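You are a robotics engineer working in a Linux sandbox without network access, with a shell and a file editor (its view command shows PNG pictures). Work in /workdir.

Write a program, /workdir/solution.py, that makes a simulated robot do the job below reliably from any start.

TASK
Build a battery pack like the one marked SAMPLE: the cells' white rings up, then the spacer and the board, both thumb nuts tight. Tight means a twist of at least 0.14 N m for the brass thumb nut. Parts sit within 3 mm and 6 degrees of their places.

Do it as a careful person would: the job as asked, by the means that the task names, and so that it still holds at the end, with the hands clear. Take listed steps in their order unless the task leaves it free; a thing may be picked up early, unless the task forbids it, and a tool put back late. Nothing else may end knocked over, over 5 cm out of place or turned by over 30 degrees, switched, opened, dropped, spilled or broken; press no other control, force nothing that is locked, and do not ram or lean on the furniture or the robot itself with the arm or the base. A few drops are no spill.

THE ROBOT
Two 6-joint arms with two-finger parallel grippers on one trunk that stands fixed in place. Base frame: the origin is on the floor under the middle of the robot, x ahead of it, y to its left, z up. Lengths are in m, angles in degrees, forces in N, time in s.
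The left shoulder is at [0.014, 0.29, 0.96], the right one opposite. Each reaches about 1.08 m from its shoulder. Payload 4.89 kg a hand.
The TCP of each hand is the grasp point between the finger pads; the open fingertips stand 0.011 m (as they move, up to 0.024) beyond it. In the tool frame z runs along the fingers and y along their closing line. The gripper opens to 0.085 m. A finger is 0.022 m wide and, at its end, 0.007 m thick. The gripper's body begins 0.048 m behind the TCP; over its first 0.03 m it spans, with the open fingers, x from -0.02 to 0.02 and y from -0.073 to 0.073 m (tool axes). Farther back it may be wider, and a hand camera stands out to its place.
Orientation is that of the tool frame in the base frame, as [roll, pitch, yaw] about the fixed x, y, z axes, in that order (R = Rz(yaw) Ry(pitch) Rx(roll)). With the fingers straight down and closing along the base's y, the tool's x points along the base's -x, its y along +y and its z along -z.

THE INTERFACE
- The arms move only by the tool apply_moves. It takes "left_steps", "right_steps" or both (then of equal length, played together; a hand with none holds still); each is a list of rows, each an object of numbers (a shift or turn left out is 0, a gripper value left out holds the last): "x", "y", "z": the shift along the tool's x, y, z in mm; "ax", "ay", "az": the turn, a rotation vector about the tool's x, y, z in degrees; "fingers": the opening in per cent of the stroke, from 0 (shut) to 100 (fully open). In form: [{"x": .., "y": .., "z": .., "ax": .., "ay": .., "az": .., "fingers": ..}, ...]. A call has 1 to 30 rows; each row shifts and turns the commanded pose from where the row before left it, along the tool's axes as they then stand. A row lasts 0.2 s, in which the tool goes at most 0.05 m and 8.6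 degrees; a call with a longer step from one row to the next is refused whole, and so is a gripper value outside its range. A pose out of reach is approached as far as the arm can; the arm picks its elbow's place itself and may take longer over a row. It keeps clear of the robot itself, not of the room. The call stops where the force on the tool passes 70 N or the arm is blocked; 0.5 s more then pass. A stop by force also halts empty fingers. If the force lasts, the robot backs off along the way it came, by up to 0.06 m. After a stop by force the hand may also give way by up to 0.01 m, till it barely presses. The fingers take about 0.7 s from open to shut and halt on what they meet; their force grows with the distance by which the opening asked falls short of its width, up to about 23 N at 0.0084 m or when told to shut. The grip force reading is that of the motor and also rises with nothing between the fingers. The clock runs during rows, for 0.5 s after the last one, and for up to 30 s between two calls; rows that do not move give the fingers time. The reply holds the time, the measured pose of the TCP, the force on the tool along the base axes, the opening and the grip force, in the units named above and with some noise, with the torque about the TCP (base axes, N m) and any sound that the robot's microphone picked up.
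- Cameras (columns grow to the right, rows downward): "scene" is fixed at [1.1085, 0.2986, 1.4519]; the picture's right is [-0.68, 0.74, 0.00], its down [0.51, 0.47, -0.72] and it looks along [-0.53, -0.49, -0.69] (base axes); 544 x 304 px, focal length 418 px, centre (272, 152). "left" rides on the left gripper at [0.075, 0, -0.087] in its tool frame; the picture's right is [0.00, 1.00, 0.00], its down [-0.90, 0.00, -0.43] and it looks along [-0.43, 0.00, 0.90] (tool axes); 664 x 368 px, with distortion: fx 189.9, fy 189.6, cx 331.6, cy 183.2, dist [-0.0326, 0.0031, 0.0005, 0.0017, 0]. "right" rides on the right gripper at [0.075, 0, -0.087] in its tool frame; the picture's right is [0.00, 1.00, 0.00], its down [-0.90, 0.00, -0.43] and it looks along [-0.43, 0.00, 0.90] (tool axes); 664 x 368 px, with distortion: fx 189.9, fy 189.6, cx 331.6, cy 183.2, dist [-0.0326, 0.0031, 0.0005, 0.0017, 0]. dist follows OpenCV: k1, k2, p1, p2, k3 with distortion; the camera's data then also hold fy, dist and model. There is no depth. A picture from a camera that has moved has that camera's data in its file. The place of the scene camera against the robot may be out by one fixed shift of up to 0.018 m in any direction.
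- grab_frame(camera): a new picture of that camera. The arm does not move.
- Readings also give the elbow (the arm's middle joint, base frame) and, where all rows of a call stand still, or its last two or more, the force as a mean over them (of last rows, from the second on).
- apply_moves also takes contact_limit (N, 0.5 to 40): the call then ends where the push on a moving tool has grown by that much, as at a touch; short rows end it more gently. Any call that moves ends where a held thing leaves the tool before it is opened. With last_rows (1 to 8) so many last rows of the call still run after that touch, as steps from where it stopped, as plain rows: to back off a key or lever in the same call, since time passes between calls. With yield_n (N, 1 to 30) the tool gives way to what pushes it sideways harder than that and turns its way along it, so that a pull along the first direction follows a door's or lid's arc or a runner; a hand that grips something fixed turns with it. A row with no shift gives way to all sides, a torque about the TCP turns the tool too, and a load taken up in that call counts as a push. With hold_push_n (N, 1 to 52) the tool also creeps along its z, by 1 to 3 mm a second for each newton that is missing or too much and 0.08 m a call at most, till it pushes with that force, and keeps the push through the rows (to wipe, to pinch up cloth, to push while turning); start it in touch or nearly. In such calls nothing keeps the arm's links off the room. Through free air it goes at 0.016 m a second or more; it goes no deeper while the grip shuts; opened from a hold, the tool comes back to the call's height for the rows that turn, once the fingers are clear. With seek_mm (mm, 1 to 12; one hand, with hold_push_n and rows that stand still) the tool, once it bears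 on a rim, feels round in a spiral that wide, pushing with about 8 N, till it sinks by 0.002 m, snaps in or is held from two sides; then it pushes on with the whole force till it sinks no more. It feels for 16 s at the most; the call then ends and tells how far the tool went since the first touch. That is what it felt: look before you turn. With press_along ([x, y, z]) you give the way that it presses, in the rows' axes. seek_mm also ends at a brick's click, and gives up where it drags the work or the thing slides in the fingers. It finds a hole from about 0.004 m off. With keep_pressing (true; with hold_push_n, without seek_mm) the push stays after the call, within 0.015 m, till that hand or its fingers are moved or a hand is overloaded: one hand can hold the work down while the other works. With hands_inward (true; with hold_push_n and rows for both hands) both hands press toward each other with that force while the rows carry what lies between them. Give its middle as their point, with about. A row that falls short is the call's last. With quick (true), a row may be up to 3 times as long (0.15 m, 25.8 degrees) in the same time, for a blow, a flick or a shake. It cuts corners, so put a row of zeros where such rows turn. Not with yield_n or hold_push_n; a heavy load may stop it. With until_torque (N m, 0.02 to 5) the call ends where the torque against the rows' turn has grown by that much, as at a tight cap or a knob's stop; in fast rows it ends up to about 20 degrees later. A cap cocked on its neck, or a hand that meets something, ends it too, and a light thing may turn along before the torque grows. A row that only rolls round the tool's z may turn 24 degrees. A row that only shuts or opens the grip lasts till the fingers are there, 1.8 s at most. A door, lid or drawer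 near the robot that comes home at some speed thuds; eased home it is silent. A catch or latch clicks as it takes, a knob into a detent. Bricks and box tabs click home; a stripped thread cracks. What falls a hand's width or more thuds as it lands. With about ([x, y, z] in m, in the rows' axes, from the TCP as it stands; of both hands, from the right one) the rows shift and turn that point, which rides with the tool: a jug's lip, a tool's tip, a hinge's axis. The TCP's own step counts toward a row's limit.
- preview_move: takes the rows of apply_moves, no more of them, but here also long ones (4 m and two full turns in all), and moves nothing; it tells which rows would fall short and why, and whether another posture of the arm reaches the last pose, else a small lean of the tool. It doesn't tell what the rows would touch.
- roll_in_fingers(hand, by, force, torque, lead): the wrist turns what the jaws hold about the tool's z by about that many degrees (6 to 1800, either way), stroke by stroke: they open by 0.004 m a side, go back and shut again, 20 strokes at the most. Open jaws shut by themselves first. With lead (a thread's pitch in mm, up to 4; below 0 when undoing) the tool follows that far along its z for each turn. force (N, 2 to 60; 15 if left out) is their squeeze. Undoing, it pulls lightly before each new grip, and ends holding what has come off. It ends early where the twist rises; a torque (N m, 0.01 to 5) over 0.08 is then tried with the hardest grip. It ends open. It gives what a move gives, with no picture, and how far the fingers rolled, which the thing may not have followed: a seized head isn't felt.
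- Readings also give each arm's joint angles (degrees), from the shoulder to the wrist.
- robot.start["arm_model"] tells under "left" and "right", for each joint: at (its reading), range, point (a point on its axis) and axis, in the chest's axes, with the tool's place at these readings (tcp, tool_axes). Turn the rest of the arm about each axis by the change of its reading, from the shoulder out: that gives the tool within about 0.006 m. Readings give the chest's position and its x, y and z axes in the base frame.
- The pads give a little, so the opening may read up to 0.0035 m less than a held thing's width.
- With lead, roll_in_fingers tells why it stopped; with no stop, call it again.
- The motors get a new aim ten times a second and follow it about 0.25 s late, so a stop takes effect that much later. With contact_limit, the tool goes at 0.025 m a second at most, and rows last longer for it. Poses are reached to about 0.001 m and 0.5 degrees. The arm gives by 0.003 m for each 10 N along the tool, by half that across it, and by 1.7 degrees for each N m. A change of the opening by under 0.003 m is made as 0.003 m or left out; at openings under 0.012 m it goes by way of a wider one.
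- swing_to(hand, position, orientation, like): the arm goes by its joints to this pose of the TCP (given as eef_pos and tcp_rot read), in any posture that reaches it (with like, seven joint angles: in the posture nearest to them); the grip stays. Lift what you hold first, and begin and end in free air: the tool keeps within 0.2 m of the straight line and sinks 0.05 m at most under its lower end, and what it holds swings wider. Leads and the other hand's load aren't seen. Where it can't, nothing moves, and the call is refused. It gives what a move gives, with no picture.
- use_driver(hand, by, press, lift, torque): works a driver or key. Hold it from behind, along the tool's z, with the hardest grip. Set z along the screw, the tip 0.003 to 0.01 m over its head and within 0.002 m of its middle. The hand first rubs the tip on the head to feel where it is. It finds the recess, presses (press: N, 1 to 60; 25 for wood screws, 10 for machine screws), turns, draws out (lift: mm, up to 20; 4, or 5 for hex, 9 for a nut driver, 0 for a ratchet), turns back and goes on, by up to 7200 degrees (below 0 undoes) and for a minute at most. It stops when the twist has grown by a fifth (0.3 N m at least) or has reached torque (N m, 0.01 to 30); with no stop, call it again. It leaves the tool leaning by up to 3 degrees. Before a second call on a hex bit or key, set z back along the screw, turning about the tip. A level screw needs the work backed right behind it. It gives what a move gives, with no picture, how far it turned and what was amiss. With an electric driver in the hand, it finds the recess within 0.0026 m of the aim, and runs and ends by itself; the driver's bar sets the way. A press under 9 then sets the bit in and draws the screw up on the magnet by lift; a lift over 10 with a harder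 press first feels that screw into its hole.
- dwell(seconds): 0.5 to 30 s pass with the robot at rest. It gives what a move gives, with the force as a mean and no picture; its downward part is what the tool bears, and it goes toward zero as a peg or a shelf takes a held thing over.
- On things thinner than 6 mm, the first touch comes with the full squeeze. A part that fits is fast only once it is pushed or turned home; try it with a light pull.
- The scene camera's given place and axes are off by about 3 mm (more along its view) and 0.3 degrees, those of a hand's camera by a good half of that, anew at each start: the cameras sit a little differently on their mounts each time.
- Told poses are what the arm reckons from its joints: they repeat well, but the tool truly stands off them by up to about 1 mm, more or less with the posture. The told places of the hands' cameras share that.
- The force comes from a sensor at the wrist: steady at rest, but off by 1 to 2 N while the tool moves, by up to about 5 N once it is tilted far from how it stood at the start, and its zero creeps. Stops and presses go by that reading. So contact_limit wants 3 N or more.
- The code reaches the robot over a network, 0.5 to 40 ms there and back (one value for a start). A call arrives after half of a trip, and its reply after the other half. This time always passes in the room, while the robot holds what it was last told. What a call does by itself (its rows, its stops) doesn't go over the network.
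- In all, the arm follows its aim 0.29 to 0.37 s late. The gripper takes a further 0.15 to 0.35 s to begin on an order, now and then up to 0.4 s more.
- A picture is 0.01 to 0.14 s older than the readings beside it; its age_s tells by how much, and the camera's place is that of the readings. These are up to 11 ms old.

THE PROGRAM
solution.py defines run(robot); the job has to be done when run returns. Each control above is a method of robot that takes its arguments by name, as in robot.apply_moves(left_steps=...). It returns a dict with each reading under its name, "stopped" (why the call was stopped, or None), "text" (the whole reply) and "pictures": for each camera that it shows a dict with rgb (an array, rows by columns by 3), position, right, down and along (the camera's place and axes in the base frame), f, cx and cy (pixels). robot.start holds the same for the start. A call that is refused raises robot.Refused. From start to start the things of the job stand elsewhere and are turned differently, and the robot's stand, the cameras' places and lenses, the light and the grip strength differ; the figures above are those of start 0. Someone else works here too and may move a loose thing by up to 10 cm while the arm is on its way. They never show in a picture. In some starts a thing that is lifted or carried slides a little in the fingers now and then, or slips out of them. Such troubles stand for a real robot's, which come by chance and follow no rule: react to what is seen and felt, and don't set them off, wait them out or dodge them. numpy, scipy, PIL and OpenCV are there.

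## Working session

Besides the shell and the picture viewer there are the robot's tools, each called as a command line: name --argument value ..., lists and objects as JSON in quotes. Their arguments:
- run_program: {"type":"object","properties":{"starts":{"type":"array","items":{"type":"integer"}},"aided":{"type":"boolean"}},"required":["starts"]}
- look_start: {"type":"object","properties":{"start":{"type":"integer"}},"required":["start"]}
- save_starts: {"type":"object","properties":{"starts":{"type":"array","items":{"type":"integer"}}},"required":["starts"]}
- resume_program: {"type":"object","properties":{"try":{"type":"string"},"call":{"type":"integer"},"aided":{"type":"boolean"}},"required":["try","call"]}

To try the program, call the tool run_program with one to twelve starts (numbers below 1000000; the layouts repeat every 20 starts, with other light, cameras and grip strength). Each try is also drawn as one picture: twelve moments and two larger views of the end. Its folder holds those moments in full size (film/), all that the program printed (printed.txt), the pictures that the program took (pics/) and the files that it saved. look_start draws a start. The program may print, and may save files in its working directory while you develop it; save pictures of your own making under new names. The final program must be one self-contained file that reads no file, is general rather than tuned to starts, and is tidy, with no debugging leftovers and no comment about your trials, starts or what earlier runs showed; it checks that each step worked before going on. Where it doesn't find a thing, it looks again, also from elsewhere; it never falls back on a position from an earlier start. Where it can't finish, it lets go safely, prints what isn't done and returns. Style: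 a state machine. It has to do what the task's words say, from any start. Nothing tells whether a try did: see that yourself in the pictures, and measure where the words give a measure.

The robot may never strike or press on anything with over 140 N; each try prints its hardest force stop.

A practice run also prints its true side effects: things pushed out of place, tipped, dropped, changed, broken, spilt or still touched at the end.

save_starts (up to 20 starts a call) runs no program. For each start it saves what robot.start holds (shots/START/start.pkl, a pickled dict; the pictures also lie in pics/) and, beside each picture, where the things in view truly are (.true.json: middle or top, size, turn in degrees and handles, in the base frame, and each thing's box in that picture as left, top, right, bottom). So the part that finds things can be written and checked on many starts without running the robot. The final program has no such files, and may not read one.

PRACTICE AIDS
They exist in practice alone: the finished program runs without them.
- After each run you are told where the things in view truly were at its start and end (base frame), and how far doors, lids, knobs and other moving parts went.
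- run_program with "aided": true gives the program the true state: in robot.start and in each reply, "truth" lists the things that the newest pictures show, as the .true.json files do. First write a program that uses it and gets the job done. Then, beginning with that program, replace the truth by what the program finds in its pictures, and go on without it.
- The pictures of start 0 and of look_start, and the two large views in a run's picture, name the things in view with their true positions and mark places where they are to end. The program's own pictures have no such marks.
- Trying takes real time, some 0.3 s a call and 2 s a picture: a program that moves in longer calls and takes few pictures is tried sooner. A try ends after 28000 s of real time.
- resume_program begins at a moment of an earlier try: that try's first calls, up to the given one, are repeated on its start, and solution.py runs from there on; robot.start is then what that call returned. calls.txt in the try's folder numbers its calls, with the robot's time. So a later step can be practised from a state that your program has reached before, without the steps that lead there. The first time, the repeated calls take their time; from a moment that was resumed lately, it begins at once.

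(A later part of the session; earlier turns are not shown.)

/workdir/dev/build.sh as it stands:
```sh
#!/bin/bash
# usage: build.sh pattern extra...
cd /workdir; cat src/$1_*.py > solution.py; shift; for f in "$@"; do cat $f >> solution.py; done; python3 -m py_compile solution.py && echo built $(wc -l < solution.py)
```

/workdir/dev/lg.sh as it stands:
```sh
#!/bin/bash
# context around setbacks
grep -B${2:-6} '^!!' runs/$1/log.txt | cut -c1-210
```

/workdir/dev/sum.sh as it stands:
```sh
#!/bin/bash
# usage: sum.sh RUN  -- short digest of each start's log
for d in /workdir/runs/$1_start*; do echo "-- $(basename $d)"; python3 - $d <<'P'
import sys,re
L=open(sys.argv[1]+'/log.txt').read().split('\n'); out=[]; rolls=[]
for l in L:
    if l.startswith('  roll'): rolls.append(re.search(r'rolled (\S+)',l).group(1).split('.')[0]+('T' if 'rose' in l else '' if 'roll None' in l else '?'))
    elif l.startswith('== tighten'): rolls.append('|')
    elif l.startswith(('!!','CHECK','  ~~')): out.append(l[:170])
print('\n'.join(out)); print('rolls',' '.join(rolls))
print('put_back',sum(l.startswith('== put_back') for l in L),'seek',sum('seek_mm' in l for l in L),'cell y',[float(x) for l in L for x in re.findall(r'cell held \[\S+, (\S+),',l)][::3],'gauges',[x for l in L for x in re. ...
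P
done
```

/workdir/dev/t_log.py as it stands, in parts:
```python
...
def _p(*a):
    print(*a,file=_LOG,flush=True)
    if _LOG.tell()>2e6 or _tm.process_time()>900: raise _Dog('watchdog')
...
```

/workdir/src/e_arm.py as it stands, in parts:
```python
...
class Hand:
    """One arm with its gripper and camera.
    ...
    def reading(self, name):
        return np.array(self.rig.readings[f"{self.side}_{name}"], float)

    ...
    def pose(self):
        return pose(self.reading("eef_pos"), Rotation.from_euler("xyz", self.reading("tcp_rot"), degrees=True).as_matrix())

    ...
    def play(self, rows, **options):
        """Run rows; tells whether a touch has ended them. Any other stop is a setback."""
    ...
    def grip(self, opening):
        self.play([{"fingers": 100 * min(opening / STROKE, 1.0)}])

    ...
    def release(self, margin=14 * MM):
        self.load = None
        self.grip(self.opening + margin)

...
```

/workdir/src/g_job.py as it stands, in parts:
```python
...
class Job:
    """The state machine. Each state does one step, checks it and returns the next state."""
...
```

run_program --starts '[220,221,222,223,224,225,226,227,228,229,230,231]' --aided true

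```text
start 220: the program ran to its end; ended at 722 s after 465 calls; force stops 0; side effects: none; picture: runs/027_start220/film.png
truly, at the start (base frame, m): pack base middle [0.861, -0.157, 0.788], turned -21.0 degrees; pack cell middle [0.709, 0.138, 0.761], turned 88.0 degrees; pack cell middle [0.707, 0.088, 0.761], turned 88.0 degrees; pack cell middle [0.706, 0.038, 0.761], turned 88.0 degrees; pack cell middle [0.704, -0.012, 0.761], turned 88.0 degrees; cell spacer middle [0.652, -0.359, 0.769], turned 73.0 degrees; protection board middle [0.728, -0.315, 0.762], turned -92.0 degrees; brass thumb nut middle [0.701, -0.064, 0.754], turned 43.0 degrees; brass thumb nut middle [0.654, -0.168, 0.754], turned -63.0 degrees; sample battery pack middle [0.817, 0.072, 0.79], turned -92.0 degrees
truly, at the end (base frame, m): pack base middle [0.746, -0.12, 0.79], turned -107.0 degrees; pack cell middle [0.735, -0.154, 0.786], turned -96.0 degrees; pack cell middle [0.743, -0.132, 0.786], turned -115.0 degrees; pack cell middle [0.75, -0.109, 0.786], turned -115.0 degrees; pack cell middle [0.757, -0.086, 0.786], turned -97.0 degrees; cell spacer middle [0.746, -0.12, 0.807], turned 73.0 degrees; protection board middle [0.746, -0.12, 0.823], turned -107.0 degrees; brass thumb nut middle [0.765, -0.061, 0.831], turned 50.0 degrees; brass thumb nut middle [0.727, -0.179, 0.831], turned -93.0 degrees; sample battery pack middle [0.817, 0.072, 0.79], turned -92.0 degrees; blue work t-shirt middle [1.001, -0.627, 0.784], its own corners (two of the hem, then the upper outer ends) [[0.992, -0.533, 0.743], [1.02, -0.638, 0.742], [0.871, -0.546, 0.752], [1.06, -0.558, 0.741]], the middle of its top edge [0.968, -0.737, 0.745], 12% lying open; pack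 work board middle [0.735, -0.125, 0.749], turned -92.0 degrees
The pack is built and both nuts are tight.

start 221: the program ran to its end; ended at 714 s after 455 calls; force stops 0; side effects: none; picture: runs/027_start221/film.png
truly, at the start (base frame, m): pack base middle [0.802, -0.023, 0.787], turned -126.0 degrees; pack cell middle [0.619, 0.249, 0.761], turned 91.0 degrees; pack cell middle [0.62, 0.199, 0.761], turned 91.0 degrees; pack cell middle [0.621, 0.149, 0.761], turned 91.0 degrees; pack cell middle [0.622, 0.099, 0.761], turned 91.0 degrees; cell spacer middle [0.721, -0.254, 0.759], turned -95.0 degrees; protection board middle [0.664, -0.201, 0.762], turned -89.0 degrees; brass thumb nut middle [0.623, 0.032, 0.754], turned 138.0 degrees; brass thumb nut middle [0.512, 0.178, 0.746], turned 116.0 degrees; sample battery pack middle [0.73, 0.19, 0.79], turned -89.0 degrees; pack work board middle [0.66, -0.011, 0.749], turned -89.0 degrees
truly, at the end (base frame, m): pack base middle [0.687, -0.02, 0.79], turned -89.0 degrees; pack cell middle [0.688, -0.056, 0.786], turned -81.0 degrees; pack cell middle [0.687, -0.032, 0.786], turned -97.0 degrees; pack cell middle [0.687, -0.008, 0.786], turned -97.0 degrees; pack cell middle [0.686, 0.016, 0.786], turned -80.0 degrees; cell spacer middle [0.687, -0.02, 0.807], turned -89.0 degrees; protection board middle [0.687, -0.02, 0.823], turned -89.0 degrees; brass thumb nut middle [0.688, -0.082, 0.831], turned 125.0 degrees; brass thumb nut middle [0.686, 0.042, 0.831], turned 133.0 degrees; sample battery pack middle [0.731, 0.19, 0.79], turned -89.0 degrees; blue work t-shirt middle [0.901, -0.527, 0.784], its own corners (two of the hem, then the upper outer ends) [[0.892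, -0.433, 0.743], [0.92, -0.538, 0.742], [0.771, -0.446, 0.752], [0.96, -0.458, 0.741]], the middle of its top edge [0.868, -0.637, 0.745], 12% lying open
The pack is built and both nuts are tight.

start 222: the program ran to its end; ended at 907 s after 545 calls; force stops 0; side effects: none; picture: runs/027_start222/film.png
truly, at the start (base frame, m): pack base middle [0.783, -0.09, 0.79], turned 79.0 degrees; pack cell middle [0.668, 0.184, 0.761], turned 93.0 degrees; pack cell middle [0.671, 0.134, 0.761], turned 93.0 degrees; pack cell middle [0.673, 0.084, 0.761], turned 93.0 degrees; pack cell middle [0.675, 0.034, 0.761], turned 93.0 degrees; cell spacer middle [0.66, -0.268, 0.769], turned -87.0 degrees; protection board middle [0.725, -0.265, 0.762], turned -87.0 degrees; brass thumb nut middle [0.606, -0.007, 0.754], turned 124.0 degrees; brass thumb nut middle [0.616, -0.333, 0.754], turned 129.0 degrees; sample battery pack middle [0.781, 0.128, 0.79], turned -87.0 degrees; pack work board middle [0.716, -0.075, 0.749], turned -87.0 degrees; blue work t-shirt middle [0.951, -0.576, 0.784], its own corners (two of the hem, then the upper outer ends) [[0.943, -0.483, 0.743], [0.97, -0.587, 0.742], [0.822, -0.496, 0.752], [1.01, -0.507, 0.741]], the middle of its top edge [0.919, -0.686, 0.745], 12% lying open
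truly, at the end (base frame, m): pack base middle [0.745, -0.084, 0.79], turned 92.0 degrees; pack cell middle [0.746, -0.12, 0.786], turned -79.0 degrees; pack cell middle [0.745, -0.096, 0.786], turned -98.0 degrees; pack cell middle [0.744, -0.072, 0.786], turned -98.0 degrees; pack cell middle [0.744, -0.048, 0.786], turned -73.0 degrees; cell spacer middle [0.745, -0.084, 0.807], turned -88.0 degrees; protection board middle [0.745, -0.084, 0.823], turned -88.0 degrees; brass thumb nut middle [0.743, -0.022, 0.831], turned 159.0 degrees; brass thumb nut middle [0.747, -0.146, 0.831], turned 108.0 degrees; sample battery pack middle [0.781, 0.128, 0.79], turned -87.0 degrees; blue work t-shirt middle [0.951, -0.576, 0.784], its own corners (two of the hem, then the upper outer ends) [[0.943, -0.483, 0.743], [0.97, -0.587, 0.742], [0.822, -0.496, 0.752], [1.01, -0.507, 0.741]], the middle of its top edge [0.919, -0.686, 0.745], 12% lying open
Setback in set_base: the base has left the right hand
The pack is built and both nuts are tight.

start 223: the program ran to its end; ended at 779 s after 487 calls; force stops 0; side effects: none; picture: runs/027_start223/film.png
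truly, at the start (base frame, m): pack base middle [0.879, -0.016, 0.788], turned 123.0 degrees; pack cell middle [0.718, 0.243, 0.761], turned 90.0 degrees; pack cell middle [0.718, 0.193, 0.761], turned 90.0 degrees; pack cell middle [0.718, 0.143, 0.761], turned 90.0 degrees; pack cell middle [0.718, 0.093, 0.761], turned 90.0 degrees; cell spacer middle [0.681, -0.238, 0.768], turned 75.0 degrees; protection board middle [0.753, -0.208, 0.762], turned -90.0 degrees; brass thumb nut middle [0.68, 0.317, 0.746], turned 34.0 degrees; brass thumb nut middle [0.617, 0.118, 0.746], turned 109.0 degrees; sample battery pack middle [0.828, 0.182, 0.79], turned -90.0 degrees; pack work board middle [0.753, -0.018, 0.749], turned -90.0 degrees
truly, at the end (base frame, m): pack base middle [0.781, -0.029, 0.79], turned 90.0 degrees; pack cell middle [0.782, -0.064, 0.786], turned -81.0 degrees; pack cell middle [0.781, -0.04, 0.786], turned -100.0 degrees; pack cell middle [0.781, -0.016, 0.786], turned -98.0 degrees; pack cell middle [0.781, 0.007, 0.786], turned -81.0 degrees; cell spacer middle [0.782, -0.028, 0.807], turned 90.0 degrees; protection board middle [0.782, -0.029, 0.823], turned -90.0 degrees; brass thumb nut middle [0.781, 0.033, 0.831], turned 49.0 degrees; brass thumb nut middle [0.781, -0.091, 0.831], turned 109.0 degrees; sample battery pack middle [0.828, 0.182, 0.79], turned -90.0 degrees; blue work t-shirt middle [1.001, -0.527, 0.784], its own corners (two of the hem, then the upper outer ends) [[0.992, -0.433, 0.743], [1.02, -0.538, 0.742], [0.871, -0.446, 0.752], [1.06, -0.458, 0.741]], the middle of its top edge [0.968, -0.637, 0.745], 12% lying open
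The pack is built and both nuts are tight.

start 224: the program ran to its end; ended at 827 s after 506 calls; force stops 0; side effects: none; picture: runs/027_start224/film.png
truly, at the start (base frame, m): pack base middle [0.782, -0.002, 0.788], turned 102.0 degrees; pack cell middle [0.618, 0.294, 0.761], turned 90.0 degrees; pack cell middle [0.618, 0.244, 0.761], turned 90.0 degrees; pack cell middle [0.618, 0.194, 0.761], turned 90.0 degrees; pack cell middle [0.618, 0.144, 0.761], turned 90.0 degrees; cell spacer middle [0.617, -0.009, 0.759], turned 34.0 degrees; protection board middle [0.653, -0.158, 0.762], turned -90.0 degrees; brass thumb nut middle [0.732, 0.122, 0.754], turned 153.0 degrees; brass thumb nut middle [0.511, 0.008, 0.746], turned 128.0 degrees; sample battery pack middle [0.728, 0.232, 0.79], turned -90.0 degrees; pack work board middle [0.653, 0.032, 0.749], turned -90.0 degrees
truly, at the end (base frame, m): pack base middle [0.739, -0.022, 0.79], turned 91.0 degrees; pack cell middle [0.74, -0.058, 0.786], turned -80.0 degrees; pack cell middle [0.74, -0.034, 0.786], turned -101.0 degrees; pack cell middle [0.739, -0.01, 0.786], turned -99.0 degrees; pack cell middle [0.739, 0.014, 0.786], turned -79.0 degrees; cell spacer middle [0.74, -0.022, 0.807], turned 91.0 degrees; protection board middle [0.739, -0.022, 0.823], turned -90.0 degrees; brass thumb nut middle [0.739, 0.04, 0.831], turned -132.0 degrees; brass thumb nut middle [0.74, -0.084, 0.831], turned 107.0 degrees; sample battery pack middle [0.728, 0.232, 0.79], turned -90.0 degrees; blue work t-shirt middle [0.901, -0.476, 0.784], its own corners (two of the hem, then the upper outer ends) [[0.893, -0.383, 0.743], [0.92, -0.487, 0.742], [0.772, -0.396, 0.752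], [0.96, -0.407, 0.741]], the middle of its top edge [0.869, -0.586, 0.745], 12% lying open; pack work board middle [0.653, 0.032, 0.749], turned -90.0 degrees
Setback in set_base: the base has left the right hand
Setback in recover: the left arm was stopped in row 1 (right hand): the held thing left the tool; the commanded pose is now the measured one
The pack is built and both nuts are tight.

start 225: the program ran to its end; ended at 714 s after 468 calls; force stops 0; side effects: none; picture: runs/027_start225/film.png
truly, at the start (base frame, m): pack base middle [0.592, -0.009, 0.79], turned 12.0 degrees; pack cell middle [0.568, 0.243, 0.761], turned 90.0 degrees; pack cell middle [0.568, 0.193, 0.761], turned 90.0 degrees; pack cell middle [0.568, 0.143, 0.761], turned 90.0 degrees; pack cell middle [0.568, 0.093, 0.761], turned 90.0 degrees; cell spacer middle [0.689, -0.237, 0.759], turned 128.0 degrees; protection board middle [0.603, -0.208, 0.762], turned -90.0 degrees; brass thumb nut middle [0.567, 0.325, 0.746], turned 113.0 degrees; brass thumb nut middle [0.458, -0.094, 0.746], turned -46.0 degrees; sample battery pack middle [0.678, 0.182, 0.79], turned -90.0 degrees; pack work board middle [0.603, -0.018, 0.749], turned -90.0 degrees
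truly, at the end (base frame, m): pack base middle [0.629, -0.028, 0.79], turned 90.0 degrees; pack cell middle [0.629, -0.064, 0.786], turned -81.0 degrees; pack cell middle [0.629, -0.04, 0.786], turned -99.0 degrees; pack cell middle [0.629, -0.016, 0.786], turned -99.0 degrees; pack cell middle [0.63, 0.008, 0.786], turned -82.0 degrees; cell spacer middle [0.63, -0.027, 0.807], turned 90.0 degrees; protection board middle [0.63, -0.028, 0.823], turned -90.0 degrees; brass thumb nut middle [0.629, 0.034, 0.831], turned 128.0 degrees; brass thumb nut middle [0.629, -0.09, 0.831], turned -63.0 degrees; sample battery pack middle [0.678, 0.182, 0.79], turned -90.0 degrees; blue work t-shirt middle [0.851, -0.527, 0.784], its own corners (two of the hem, then the upper outer ends) [[0.842, -0.433, 0.743], [0.87, -0.538, 0.742], [0.721, -0.446, 0.752], [0.91, -0.458, 0.741]], the middle of its top edge [0.818, -0.637, 0.745], 12% lying open
The pack is built and both nuts are tight.

start 226: the program ran to its end; ended at 720 s after 449 calls; force stops 0; side effects: none; picture: runs/027_start226/film.png
truly, at the start (base frame, m): pack base middle [0.726, -0.077, 0.787], turned 167.0 degrees; pack cell middle [0.548, 0.18, 0.761], turned 89.0 degrees; pack cell middle [0.548, 0.13, 0.761], turned 89.0 degrees; pack cell middle [0.548, 0.08, 0.761], turned 89.0 degrees; pack cell middle [0.547, 0.03, 0.761], turned 89.0 degrees; cell spacer middle [0.692, -0.252, 0.759], turned 54.0 degrees; protection board middle [0.579, -0.272, 0.762], turned -91.0 degrees; brass thumb nut middle [0.527, 0.285, 0.746], turned 58.0 degrees; brass thumb nut middle [0.495, -0.136, 0.754], turned -12.0 degrees; sample battery pack middle [0.658, 0.118, 0.79], turned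 -91.0 degrees; pack work board middle [0.581, -0.082, 0.749], turned -91.0 degrees; blue work t-shirt middle [0.851, -0.577, 0.784], its own corners (two of the hem, then the upper outer ends) [[0.842, -0.483, 0.743], [0.87, -0.588, 0.742], [0.721, -0.496, 0.752], [0.91, -0.508, 0.741]], the middle of its top edge [0.818, -0.687, 0.745], 12% lying open
truly, at the end (base frame, m): pack base middle [0.607, -0.092, 0.79], turned 89.0 degrees; pack cell middle [0.607, -0.128, 0.786], turned -81.0 degrees; pack cell middle [0.607, -0.104, 0.786], turned -100.0 degrees; pack cell middle [0.608, -0.081, 0.786], turned -99.0 degrees; pack cell middle [0.608, -0.057, 0.786], turned -82.0 degrees; cell spacer middle [0.608, -0.093, 0.807], turned 90.0 degrees; protection board middle [0.608, -0.092, 0.823], turned -90.0 degrees; brass thumb nut middle [0.608, -0.03, 0.831], turned 72.0 degrees; brass thumb nut middle [0.607, -0.154, 0.831], turned -28.0 degrees; sample battery pack middle [0.658, 0.118, 0.79], turned -91.0 degrees; blue work t-shirt middle [0.851, -0.577, 0.784], its own corners (two of the hem, then the upper outer ends) [[0.842, -0.483, 0.743], [0.87, -0.588, 0.742], [0.721, -0.496, 0.752], [0.91, -0.508, 0.741]], the middle of its top edge [0.818, -0.687, 0.745], 12% lying open
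The pack is built and both nuts are tight.

start 227: the program ran to its end; ended at 723 s after 456 calls; force stops 0; side effects: none; picture: runs/027_start227/film.png
truly, at the start (base frame, m): pack base middle [0.765, -0.137, 0.788], turned 1.0 degrees; pack cell middle [0.618, 0.144, 0.761], turned 90.0 degrees; pack cell middle [0.618, 0.094, 0.761], turned 90.0 degrees; pack cell middle [0.618, 0.044, 0.761], turned 90.0 degrees; pack cell middle [0.618, -0.006, 0.761], turned 90.0 degrees; cell spacer middle [0.724, -0.294, 0.759], turned -77.0 degrees; protection board middle [0.653, -0.308, 0.762], turned -90.0 degrees; brass thumb nut middle [0.691, 0.223, 0.746], turned -160.0 degrees; brass thumb nut middle [0.504, 0.011, 0.746], turned -17.0 degrees; sample battery pack middle [0.728, 0.082, 0.79], turned -90.0 degrees; pack work board middle [0.653, -0.118, 0.749], turned -90.0 degrees
truly, at the end (base frame, m): pack base middle [0.68, -0.127, 0.79], turned 90.0 degrees; pack cell middle [0.679, -0.162, 0.786], turned -82.0 degrees; pack cell middle [0.68, -0.139, 0.786], turned -98.0 degrees; pack cell middle [0.68, -0.115, 0.786], turned -98.0 degrees; pack cell middle [0.68, -0.091, 0.786], turned -83.0 degrees; cell spacer middle [0.68, -0.126, 0.807], turned -90.0 degrees; protection board middle [0.68, -0.127, 0.823], turned -90.0 degrees; brass thumb nut middle [0.68, -0.065, 0.831], turned -144.0 degrees; brass thumb nut middle [0.679, -0.189, 0.831], turned -37.0 degrees; sample battery pack middle [0.728, 0.082, 0.79], turned -90.0 degrees; blue work t-shirt middle [0.901, -0.626, 0.784], its own corners (two of the hem, then the upper outer ends) [[0.893, -0.533, 0.743], [0.92, -0.637, 0.742], [0.772, -0.546, 0.752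], [0.96, -0.557, 0.741]], the middle of its top edge [0.869, -0.736, 0.745], 12% lying open
The pack is built and both nuts are tight.

start 228: the program ran to its end; ended at 708 s after 443 calls; force stops 0; side effects: none; picture: runs/027_start228/film.png
truly, at the start (base frame, m): pack base middle [0.617, 0.022, 0.79], turned -70.0 degrees; pack cell middle [0.561, 0.289, 0.761], turned 95.0 degrees; pack cell middle [0.566, 0.239, 0.761], turned 96.0 degrees; pack cell middle [0.571, 0.189, 0.761], turned 96.0 degrees; pack cell middle [0.575, 0.139, 0.761], turned 95.0 degrees; cell spacer middle [0.708, -0.216, 0.759], turned 97.0 degrees; protection board middle [0.639, -0.157, 0.762], turned -85.0 degrees; brass thumb nut middle [0.521, 0.07, 0.754], turned -111.0 degrees; brass thumb nut middle [0.522, 0.016, 0.754], turned -95.0 degrees; sample battery pack middle [0.676, 0.238, 0.79], turned -85.0 degrees; pack work board middle [0.621, 0.032, 0.749], turned -85.0 degrees
truly, at the end (base frame, m): pack base middle [0.618, 0.022, 0.79], turned -70.0 degrees; pack cell middle [0.63, -0.012, 0.786], turned -61.0 degrees; pack cell middle [0.622, 0.01, 0.786], turned -78.0 degrees; pack cell middle [0.614, 0.033, 0.786], turned -79.0 degrees; pack cell middle [0.606, 0.055, 0.786], turned -62.0 degrees; cell spacer middle [0.618, 0.021, 0.807], turned 110.0 degrees; protection board middle [0.618, 0.021, 0.823], turned -70.0 degrees; brass thumb nut middle [0.597, 0.08, 0.831], turned -77.0 degrees; brass thumb nut middle [0.639, -0.037, 0.831], turned -90.0 degrees; sample battery pack middle [0.676, 0.238, 0.79], turned -85.0 degrees; blue work t-shirt middle [0.851, -0.477, 0.784], its own corners (two of the hem, then the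 upper outer ends) [[0.842, -0.383, 0.743], [0.87, -0.488, 0.742], [0.721, -0.396, 0.752], [0.91, -0.408, 0.741]], the middle of its top edge [0.818, -0.587, 0.745], 12% lying open
The pack is built and both nuts are tight.

start 229: the program ran to its end; ended at 810 s after 489 calls; force stops 0; side effects: none; picture: runs/027_start229/film.png
truly, at the start (base frame, m): pack base middle [0.716, -0.064, 0.79], turned -110.0 degrees; pack cell middle [0.676, 0.191, 0.761], turned 88.0 degrees; pack cell middle [0.674, 0.141, 0.761], turned 88.0 degrees; pack cell middle [0.673, 0.091, 0.761], turned 88.0 degrees; pack cell middle [0.671, 0.041, 0.761], turned 88.0 degrees; cell spacer middle [0.632, -0.26, 0.769], turned -92.0 degrees; protection board middle [0.697, -0.262, 0.762], turned -92.0 degrees; brass thumb nut middle [0.576, 0.059, 0.75], turned -94.0 degrees; brass thumb nut middle [0.588, -0.321, 0.754], turned 121.0 degrees; sample battery pack middle [0.784, 0.126, 0.79], turned -92.0 degrees; pack work board middle [0.703, -0.072, 0.749], turned -92.0 degrees
truly, at the end (base frame, m): pack base middle [0.716, -0.065, 0.79], turned -110.0 degrees; pack cell middle [0.704, -0.098, 0.786], turned -101.0 degrees; pack cell middle [0.713, -0.076, 0.786], turned -121.0 degrees; pack cell middle [0.721, -0.053, 0.786], turned -117.0 degrees; pack cell middle [0.729, -0.031, 0.786], turned -102.0 degrees; cell spacer middle [0.717, -0.064, 0.807], turned -110.0 degrees; protection board middle [0.717, -0.064, 0.823], turned -110.0 degrees; brass thumb nut middle [0.737, -0.006, 0.831], turned 137.0 degrees; brass thumb nut middle [0.696, -0.123, 0.831], turned 69.0 degrees; sample battery pack middle [0.784, 0.126, 0.79], turned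 -92.0 degrees; blue work t-shirt middle [0.951, -0.577, 0.784], its own corners (two of the hem, then the upper outer ends) [[0.942, -0.483, 0.743], [0.97, -0.588, 0.742], [0.821, -0.496, 0.752], [1.01, -0.508, 0.741]], the middle of its top edge [0.918, -0.687, 0.745], 12% lying open; pack work board middle [0.703, -0.072, 0.749], turned -92.0 degrees
The pack is built and both nuts are tight.

start 230: the program ran to its end; ended at 846 s after 517 calls; force stops 0; side effects: none; picture: runs/027_start230/film.png
truly, at the start (base frame, m): pack base middle [0.732, 0.068, 0.789], turned -5.0 degrees; pack cell middle [0.618, 0.343, 0.761], turned 90.0 degrees; pack cell middle [0.618, 0.293, 0.761], turned 90.0 degrees; pack cell middle [0.618, 0.243, 0.761], turned 90.0 degrees; pack cell middle [0.618, 0.193, 0.761], turned 90.0 degrees; cell spacer middle [0.756, -0.109, 0.759], turned -23.0 degrees; protection board middle [0.653, -0.108, 0.762], turned -90.0 degrees; brass thumb nut middle [0.567, 0.149, 0.754], turned -72.0 degrees; brass thumb nut middle [0.524, -0.058, 0.748], turned 92.0 degrees; sample battery pack middle [0.728, 0.282, 0.79], turned -90.0 degrees; pack work board middle [0.653, 0.082, 0.749], turned -90.0 degrees
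truly, at the end (base frame, m): pack base middle [0.678, 0.071, 0.79], turned -90.0 degrees; pack cell middle [0.678, 0.036, 0.786], turned -79.0 degrees; pack cell middle [0.678, 0.059, 0.786], turned -101.0 degrees; pack cell middle [0.678, 0.083, 0.786], turned -100.0 degrees; pack cell middle [0.678, 0.108, 0.786], turned -82.0 degrees; cell spacer middle [0.678, 0.072, 0.807], turned -90.0 degrees; protection board middle [0.678, 0.072, 0.823], turned -90.0 degrees; brass thumb nut middle [0.678, 0.133, 0.831], turned -59.0 degrees; brass thumb nut middle [0.677, 0.009, 0.831], turned 57.0 degrees; sample battery pack middle [0.728, 0.282, 0.79], turned -90.0 degrees; blue work t-shirt middle [0.901, -0.427, 0.784], its own corners (two of the hem, then the upper outer ends) [[0.892, -0.333, 0.743], [0.92, -0.438, 0.742], [0.771, -0.346, 0.752], [0.96, -0.358, 0.741]], the middle of its top edge [0.868, -0.537, 0.745], 12% lying open
Setback in seat_part: the spacer has left the right hand
The pack is built and both nuts are tight.

start 231: the program ran to its end; ended at 854 s after 516 calls; force stops 0; side effects: none; picture: runs/027_start231/film.png
truly, at the start (base frame, m): pack base middle [0.557, 0.013, 0.79], turned -69.0 degrees; pack cell middle [0.603, 0.287, 0.761], turned 98.0 degrees; pack cell middle [0.61, 0.237, 0.761], turned 98.0 degrees; pack cell middle [0.616, 0.188, 0.761], turned 98.0 degrees; pack cell middle [0.623, 0.138, 0.761], turned 98.0 degrees; cell spacer middle [0.789, -0.053, 0.759], turned -164.0 degrees; protection board middle [0.698, -0.155, 0.762], turned -82.0 degrees; brass thumb nut middle [0.622, 0.096, 0.754], turned 159.0 degrees; brass thumb nut middle [0.649, 0.031, 0.754], turned 118.0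 degrees; sample battery pack middle [0.72, 0.241, 0.79], turned -82.0 degrees; pack work board middle [0.673, 0.033, 0.749], turned -82.0 degrees
truly, at the end (base frame, m): pack base middle [0.713, 0.044, 0.79], turned -82.0 degrees; pack cell middle [0.715, 0.031, 0.786], turned -74.0 degrees; pack cell middle [0.718, 0.008, 0.786], turned -92.0 degrees; pack cell middle [0.711, 0.055, 0.786], turned -91.0 degrees; pack cell middle [0.708, 0.079, 0.786], turned -73.0 degrees; cell spacer middle [0.713, 0.044, 0.807], turned -82.0 degrees; protection board middle [0.713, 0.043, 0.823], turned -82.0 degrees; brass thumb nut middle [0.705, 0.105, 0.831], turned -146.0 degrees; brass thumb nut middle [0.721, -0.018, 0.831], turned 114.0 degrees; sample battery pack middle [0.72, 0.241, 0.79], turned -82.0 degrees; blue work t-shirt middle [0.901, -0.477, 0.784], its own corners (two of the hem, then the upper outer ends) [[0.892, -0.383, 0.743], [0.92, -0.488, 0.742], [0.771, -0.396, 0.752], [0.96, -0.408, 0.741]], the middle of its top edge [0.868, -0.587, 0.745], 12% lying open
Setback in fetch_part: the cell is not where it was
Setback in seat_part: the nut has left the right hand
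The pack is built and both nuts are tight.
```

```bash
cd /workdir; ls runs | tail -3; dev/lg.sh 027_start224 7 | head -24; dev/lg.sh 027_start222 7 | head -9; dev/sum.sh 027 | grep -E '^--|put_back|~~' | cut -c1-230
```

```text
027_start229
027_start230
027_start231
  feel right left [0.4, 1.2, 0.4, 0.1, 0.1, 0.3] F [-1.1, -0.2, -0.1] 
  feel right left [-0.8, -1.0, 0.6, 0.1, 0.0, -0.2] F [-0.5, 0.1, 0.3] 
  take right base w=0.0229 held [1.0, 0.0, 31.4] rpy [180.0, 0.4, 0.0] tool [779.5, -3.6, 777.6] rpy [-168.2, -1.2, 102.2]
    inhand share 0.97/142
  look #19 right [20, 65, 37, 90, 87, 97] base held [1.1, -0.1, 32.5] rpy [180.0, 0.4, 0.0] d [0.2, 0.1, -1.0, -0.0, 0.0, -0.0]
== set_base t=125.7 cpu=32 mem=170 call=67
  site [85.0, -40.0, 0.0] rpy [0.0, 0.0, 90.0]
!! Setback in set_base: the base has left the right hand
== recover t=128.3 cpu=33 mem=170 call=68
!! Setback in recover: the left arm was stopped in row 1 (right hand): the held thing left the tool; the commanded pose is now the measured one
--
  look #96 right [23, 38, 82, 131, 94, 22]
  base True [740.8, -22.2, 746.4] rpy [-0.0, -0.0, 90.6] d [-0.2, -0.9, 0.1, 0.0, -0.0, 0.0] share 1.00/101
  gauge ['nut'] [4.2] shares [(0.75, 48), (0.76, 47)]
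== inspect t=821.0 cpu=76 mem=176 call=499
  look #97 right [23, 38, 81, 130, 94, 22]
  base True [740.7, -22.1, 746.2] rpy [-0.0, -0.0, 90.9] d [0.1, 0.1, -0.2, -0.0, -0.0, 0.2] share 1.00/105
  gauge ['board', 'nut', 'nut'] [0.2, 4.2, 3.8] shares [(0.96, 154), (0.67, 39), (0.73, 41), (0.78, 49), (0.75, 46)]
!! The pack is built and both nuts are tight.
  feel right left [-0.3, 0.0, 0.2, -0.1, -0.2, -0.2] F [0.6, -0.1, 0.5] 
  feel right left [0.4, 0.1, -0.3, 0.0, 0.3, -0.2] F [0.5, 0.0, 0.6] 
  take right base w=0.0228 held [-0.7, 0.0, 32.4] rpy [180.0, 0.3, 180.0] tool [782.1, -90.2, 779.2] rpy [-180.0, -0.3, -100.6]
    inhand share 0.99/122
  look #21 right [15, 52, 65, 117, 90, -64] base held [-0.5, 0.0, 32.5] rpy [-180.0, 0.3, -179.9] d [-0.2, 0.0, -0.1, 0.0, 0.0, -0.1]
== set_base t=149.4 cpu=50 mem=173 call=72
  site [25.0, -10.0, 0.0] rpy [0.0, 0.0, 90.0]
!! Setback in set_base: the base has left the right hand
--
-- 027_start220
put_back 0 seek 0 cell y [0.0, -0.1, -0.1, 0.0, 0.0, -0.2] gauges ['0.8', '0.8', '0.7', '0.3', '0.3', '0.9', '4.4', '4.2', '4.0', '3.9', '4.4', '4.4', '0.7, 4.5, 4.7']
-- 027_start221
put_back 0 seek 0 cell y [0.2, 0.1, 0.0, 0.1, 0.2, 0.3] gauges ['1.0', '1.0', '1.0', '0.9', '0.4', '0.5', '4.4', '4.4', '3.1', '3.9', '4.3', '4.3', '0.7, 4.2, 4.1']
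-- 027_start222
put_back 2 seek 1 cell y [0.3, 0.0, 0.1, 0.3, 0.3, -0.0] gauges ['0.5', '0.2', '0.5', '0.2', '0.4', '0.7', '4.0', '3.7', '4.0', '3.9', '3.7', '3.3', '0.7, 4.0, 3.7']
-- 027_start223
put_back 1 seek 0 cell y [0.5, -0.1, -0.0, 0.3, 0.4, -0.3] gauges ['0.3', '0.3', '0.1', '0.2', '-0.0', '0.7', '4.6', '3.4', '4.5', '4.5', '2.3', '3.9', '0.7, 4.3, 3.9']
-- 027_start224
put_back 0 seek 0 cell y [0.1, -0.2, -0.2, 0.2, 0.1, -0.2] gauges ['0.4', '0.3', '0.9', '-0.0', '0.6', '0.9', '3.8', '4.2', '4.2', '4.1', '4.3', '4.2', '0.2, 4.2, 3.8']
-- 027_start225
put_back 0 seek 0 cell y [0.2, -0.3, -0.0, 0.3, 0.1, -0.4] gauges ['0.6', '0.3', '-0.1', '0.2', '0.7', '0.8', '4.3', '4.4', '4.2', '3.9', '3.8', '3.0', '0.8, 4.3, 4.2']
-- 027_start226
put_back 0 seek 0 cell y [0.2, -0.0, -0.2, 0.2, 0.1, -0.1] gauges ['0.4', '0.8', '0.6', '0.6', '0.4', '0.9', '4.1', '4.2', '4.3', '4.2', '4.4', '4.3', '0.8, 4.5, 4.1']
-- 027_start227
put_back 0 seek 0 cell y [0.0, -0.2, -0.1, 0.1, -0.0, -0.2] gauges ['0.8', '-0.0', '0.5', '-0.0', '0.5', '1.0', '4.3', '4.0', '3.6', '3.8', '4.4', '4.2', '0.8, 4.4, 4.0']
-- 027_start228
put_back 0 seek 0 cell y [0.2, 0.0, 0.1, 0.3, 0.2, 0.0] gauges ['1.0', '0.8', '0.8', '0.9', '0.5', '0.4', '4.5', '4.1', '4.2', '4.2', '4.0', '4.9', '0.7, 4.1, 3.9']
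-- 027_start229
put_back 2 seek 0 cell y [0.2, 0.2, -0.0, 0.3, 0.2, 0.1] gauges ['1.0', '0.6', '0.8', '0.6', '0.2', '0.8', '4.1', '4.1', '3.7', '3.6', '2.6', '4.0', '0.8, 4.2, 3.9']
-- 027_start230
put_back 1 seek 0 cell y [-0.0, -0.1, -0.0, 0.0, -0.1, -0.2] gauges ['0.9', '0.4', '0.8', '0.5', '0.4', '0.7', '4.4', '4.3', '4.7', '4.2', '4.6', '4.0', '0.9, 4.3, 3.8']
-- 027_start231
put_back 0 seek 0 cell y [0.2, -0.1, -0.1, 0.1, 0.2, -0.0] gauges ['1.1', '0.7', '0.7', '0.5', '0.3', '0.6', '4.2', '4.2', '4.2', '4.2', '3.5', '4.3', '0.7, 4.2, 2.9']
```

```bash
cd /workdir && for f in runs/0{1[6-9],2*}_start*/log.txt; do grep -H 'has left' $f | sed 's/runs.//; s/.log.txt:!! Setback in//' ; done | awk '{print $1,$2,$4}' | tr '\n' ';'; ls -d runs/0{1[6-9],2*}_start* | wc -l
```

```text
016_start13 survey: spacer;018_start29 _only: nut;021_start7 seat_part: nut;021_start9 put_back: nut;022_start3 put_back: nut;026_start203 seat_part: spacer;026_start203 put_back: nut;026_start207 set_base: base;026_start212 fetch_part: nut;026_start214 seat_part: nut;026_start214 put_back: nut;027_start222 set_base: base;027_start224 set_base: base;027_start230 seat_part: spacer;027_start231 seat_part: nut;69
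```

```bash
cd /workdir && cp -r src src_027 && cat dev/t_check.py && dev/build.sh '[a-g]' dev/t_log.py dev/t_check.py; dev/sum.sh 022 | grep -E '^--|rolls|CHECK' | cut -c1-200 | head -16
```

```text
# ======== dev: does a nut still turn at 0.15 N m once both are tight?
_i0=Job.inspect
def _yaws(j):
    r=j.rig.robot.grab_frame(camera='scene')
    return [(round(t['middle'][1]*1e3) if 'middle' in t else t.get('centre'),{k:v for k,v in t.items() if k in('yaw','turn','turned')}) for t in r.get('truth',[]) if 'nut' in t['name']]
def _i1(j):
    if not hasattr(j,'checked'):
        j.checked=1; _p('CHECK before',_yaws(j)); j.torque=0.15; j.tight.clear(); return j.decide
    _p('CHECK after',_yaws(j)); return _i0(j)
_i1.__name__='inspect'; Job.inspect=_i1
built 1860
-- 022_start12
CHECK before [([0.627, 0.035, 0.827], {'yaw': -60.0}), ([0.621, -0.089, 0.826], {'yaw': -134.0})]
CHECK after [([0.628, 0.035, 0.827], {'yaw': -60.0}), ([0.621, -0.089, 0.826], {'yaw': -143.0})]
rolls | 1030 900 200T | 1070 900 200T | 131T | 0T | 0T | 0T
-- 022_start3
CHECK before [([0.777, 0.031, 0.826], {'yaw': -58.0}), ([0.777, -0.093, 0.826], {'yaw': -45.0})]
CHECK after [([0.778, 0.031, 0.826], {'yaw': -57.0}), ([0.779, -0.093, 0.826], {'yaw': -44.0})]
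rolls | 1030 900 209T | 1070 900 233? | 16T | 142T | 20T | 1T | 1T | 1T
-- 022_start7
CHECK before [([0.683, -0.066, 0.826], {'yaw': 178.0}), ([0.683, -0.19, 0.826], {'yaw': -144.0})]
CHECK after [([0.684, -0.066, 0.826], {'yaw': 178.0}), ([0.685, -0.19, 0.826], {'yaw': -145.0})]
rolls | 1040 900 201T | 1080 900 181T | 141T | 0T | 0T | 0T
-- 022_start8
CHECK before [([0.6, 0.076, 0.826], {'yaw': -156.0}), ([0.641, -0.041, 0.826], {'yaw': 148.0})]
CHECK after [([0.6, 0.076, 0.826], {'yaw': -156.0}), ([0.641, -0.041, 0.826], {'yaw': 148.0})]
rolls | 1050 900 181T | 1090 900 156T | 151T | 47T | 9T | 16T | 0T
```

```bash
cd /workdir && cat > dev/t_probe.py <<'E'

# ======== dev: at which twist does a finished nut begin to turn on?
_i0=Job.inspect
def _nuts(rig,side):
    r=rig.robot.grab_frame(camera=side); h=rig.left if side=='left' else rig.right
    n=[t for t in r.get('truth',[]) if 'nut' in t['name']]
    n=min(n,key=lambda t:np.linalg.norm(np.array(t.get('middle',t.get('centre')))[:2]-h.pose[:2,3])) if n else {}
    return n.get('yaw')
def _probe(h,*a,**k):
    h.grip(0); h.play([{}]*3); t0=h.reading('wrist_torque')[2]; out=[(0,0.0,_nuts(h.rig,h.side))]
    for i in range(1,9):
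        h.play([{'az':1.0},{'az':1.0},{},{}]); out.append((2*i,round(float(h.reading('wrist_torque')[2]-t0),3),_nuts(h.rig,h.side)))
        if abs(out[-1][1])>0.3: break
    _p('CHECK',h.side,'t0',t0,' '.join(f'{a}:{t}:{y}' for a,t,y in out))
    h.release(); h.rig.readings=dict(h.rig.readings,**{'fingers rolled':0.0}); return 'rose to the torque'
def _i1(j):
    if not hasattr(j,'checked'):
        j.checked=1; Hand.roll=_probe; j.tight.clear(); return j.decide
    return _i0(j)
_i1.__name__='inspect'; Job.inspect=_i1
E
dev/build.sh '[a-g]' dev/t_log.py dev/t_probe.py
```

```text
built 1869
```

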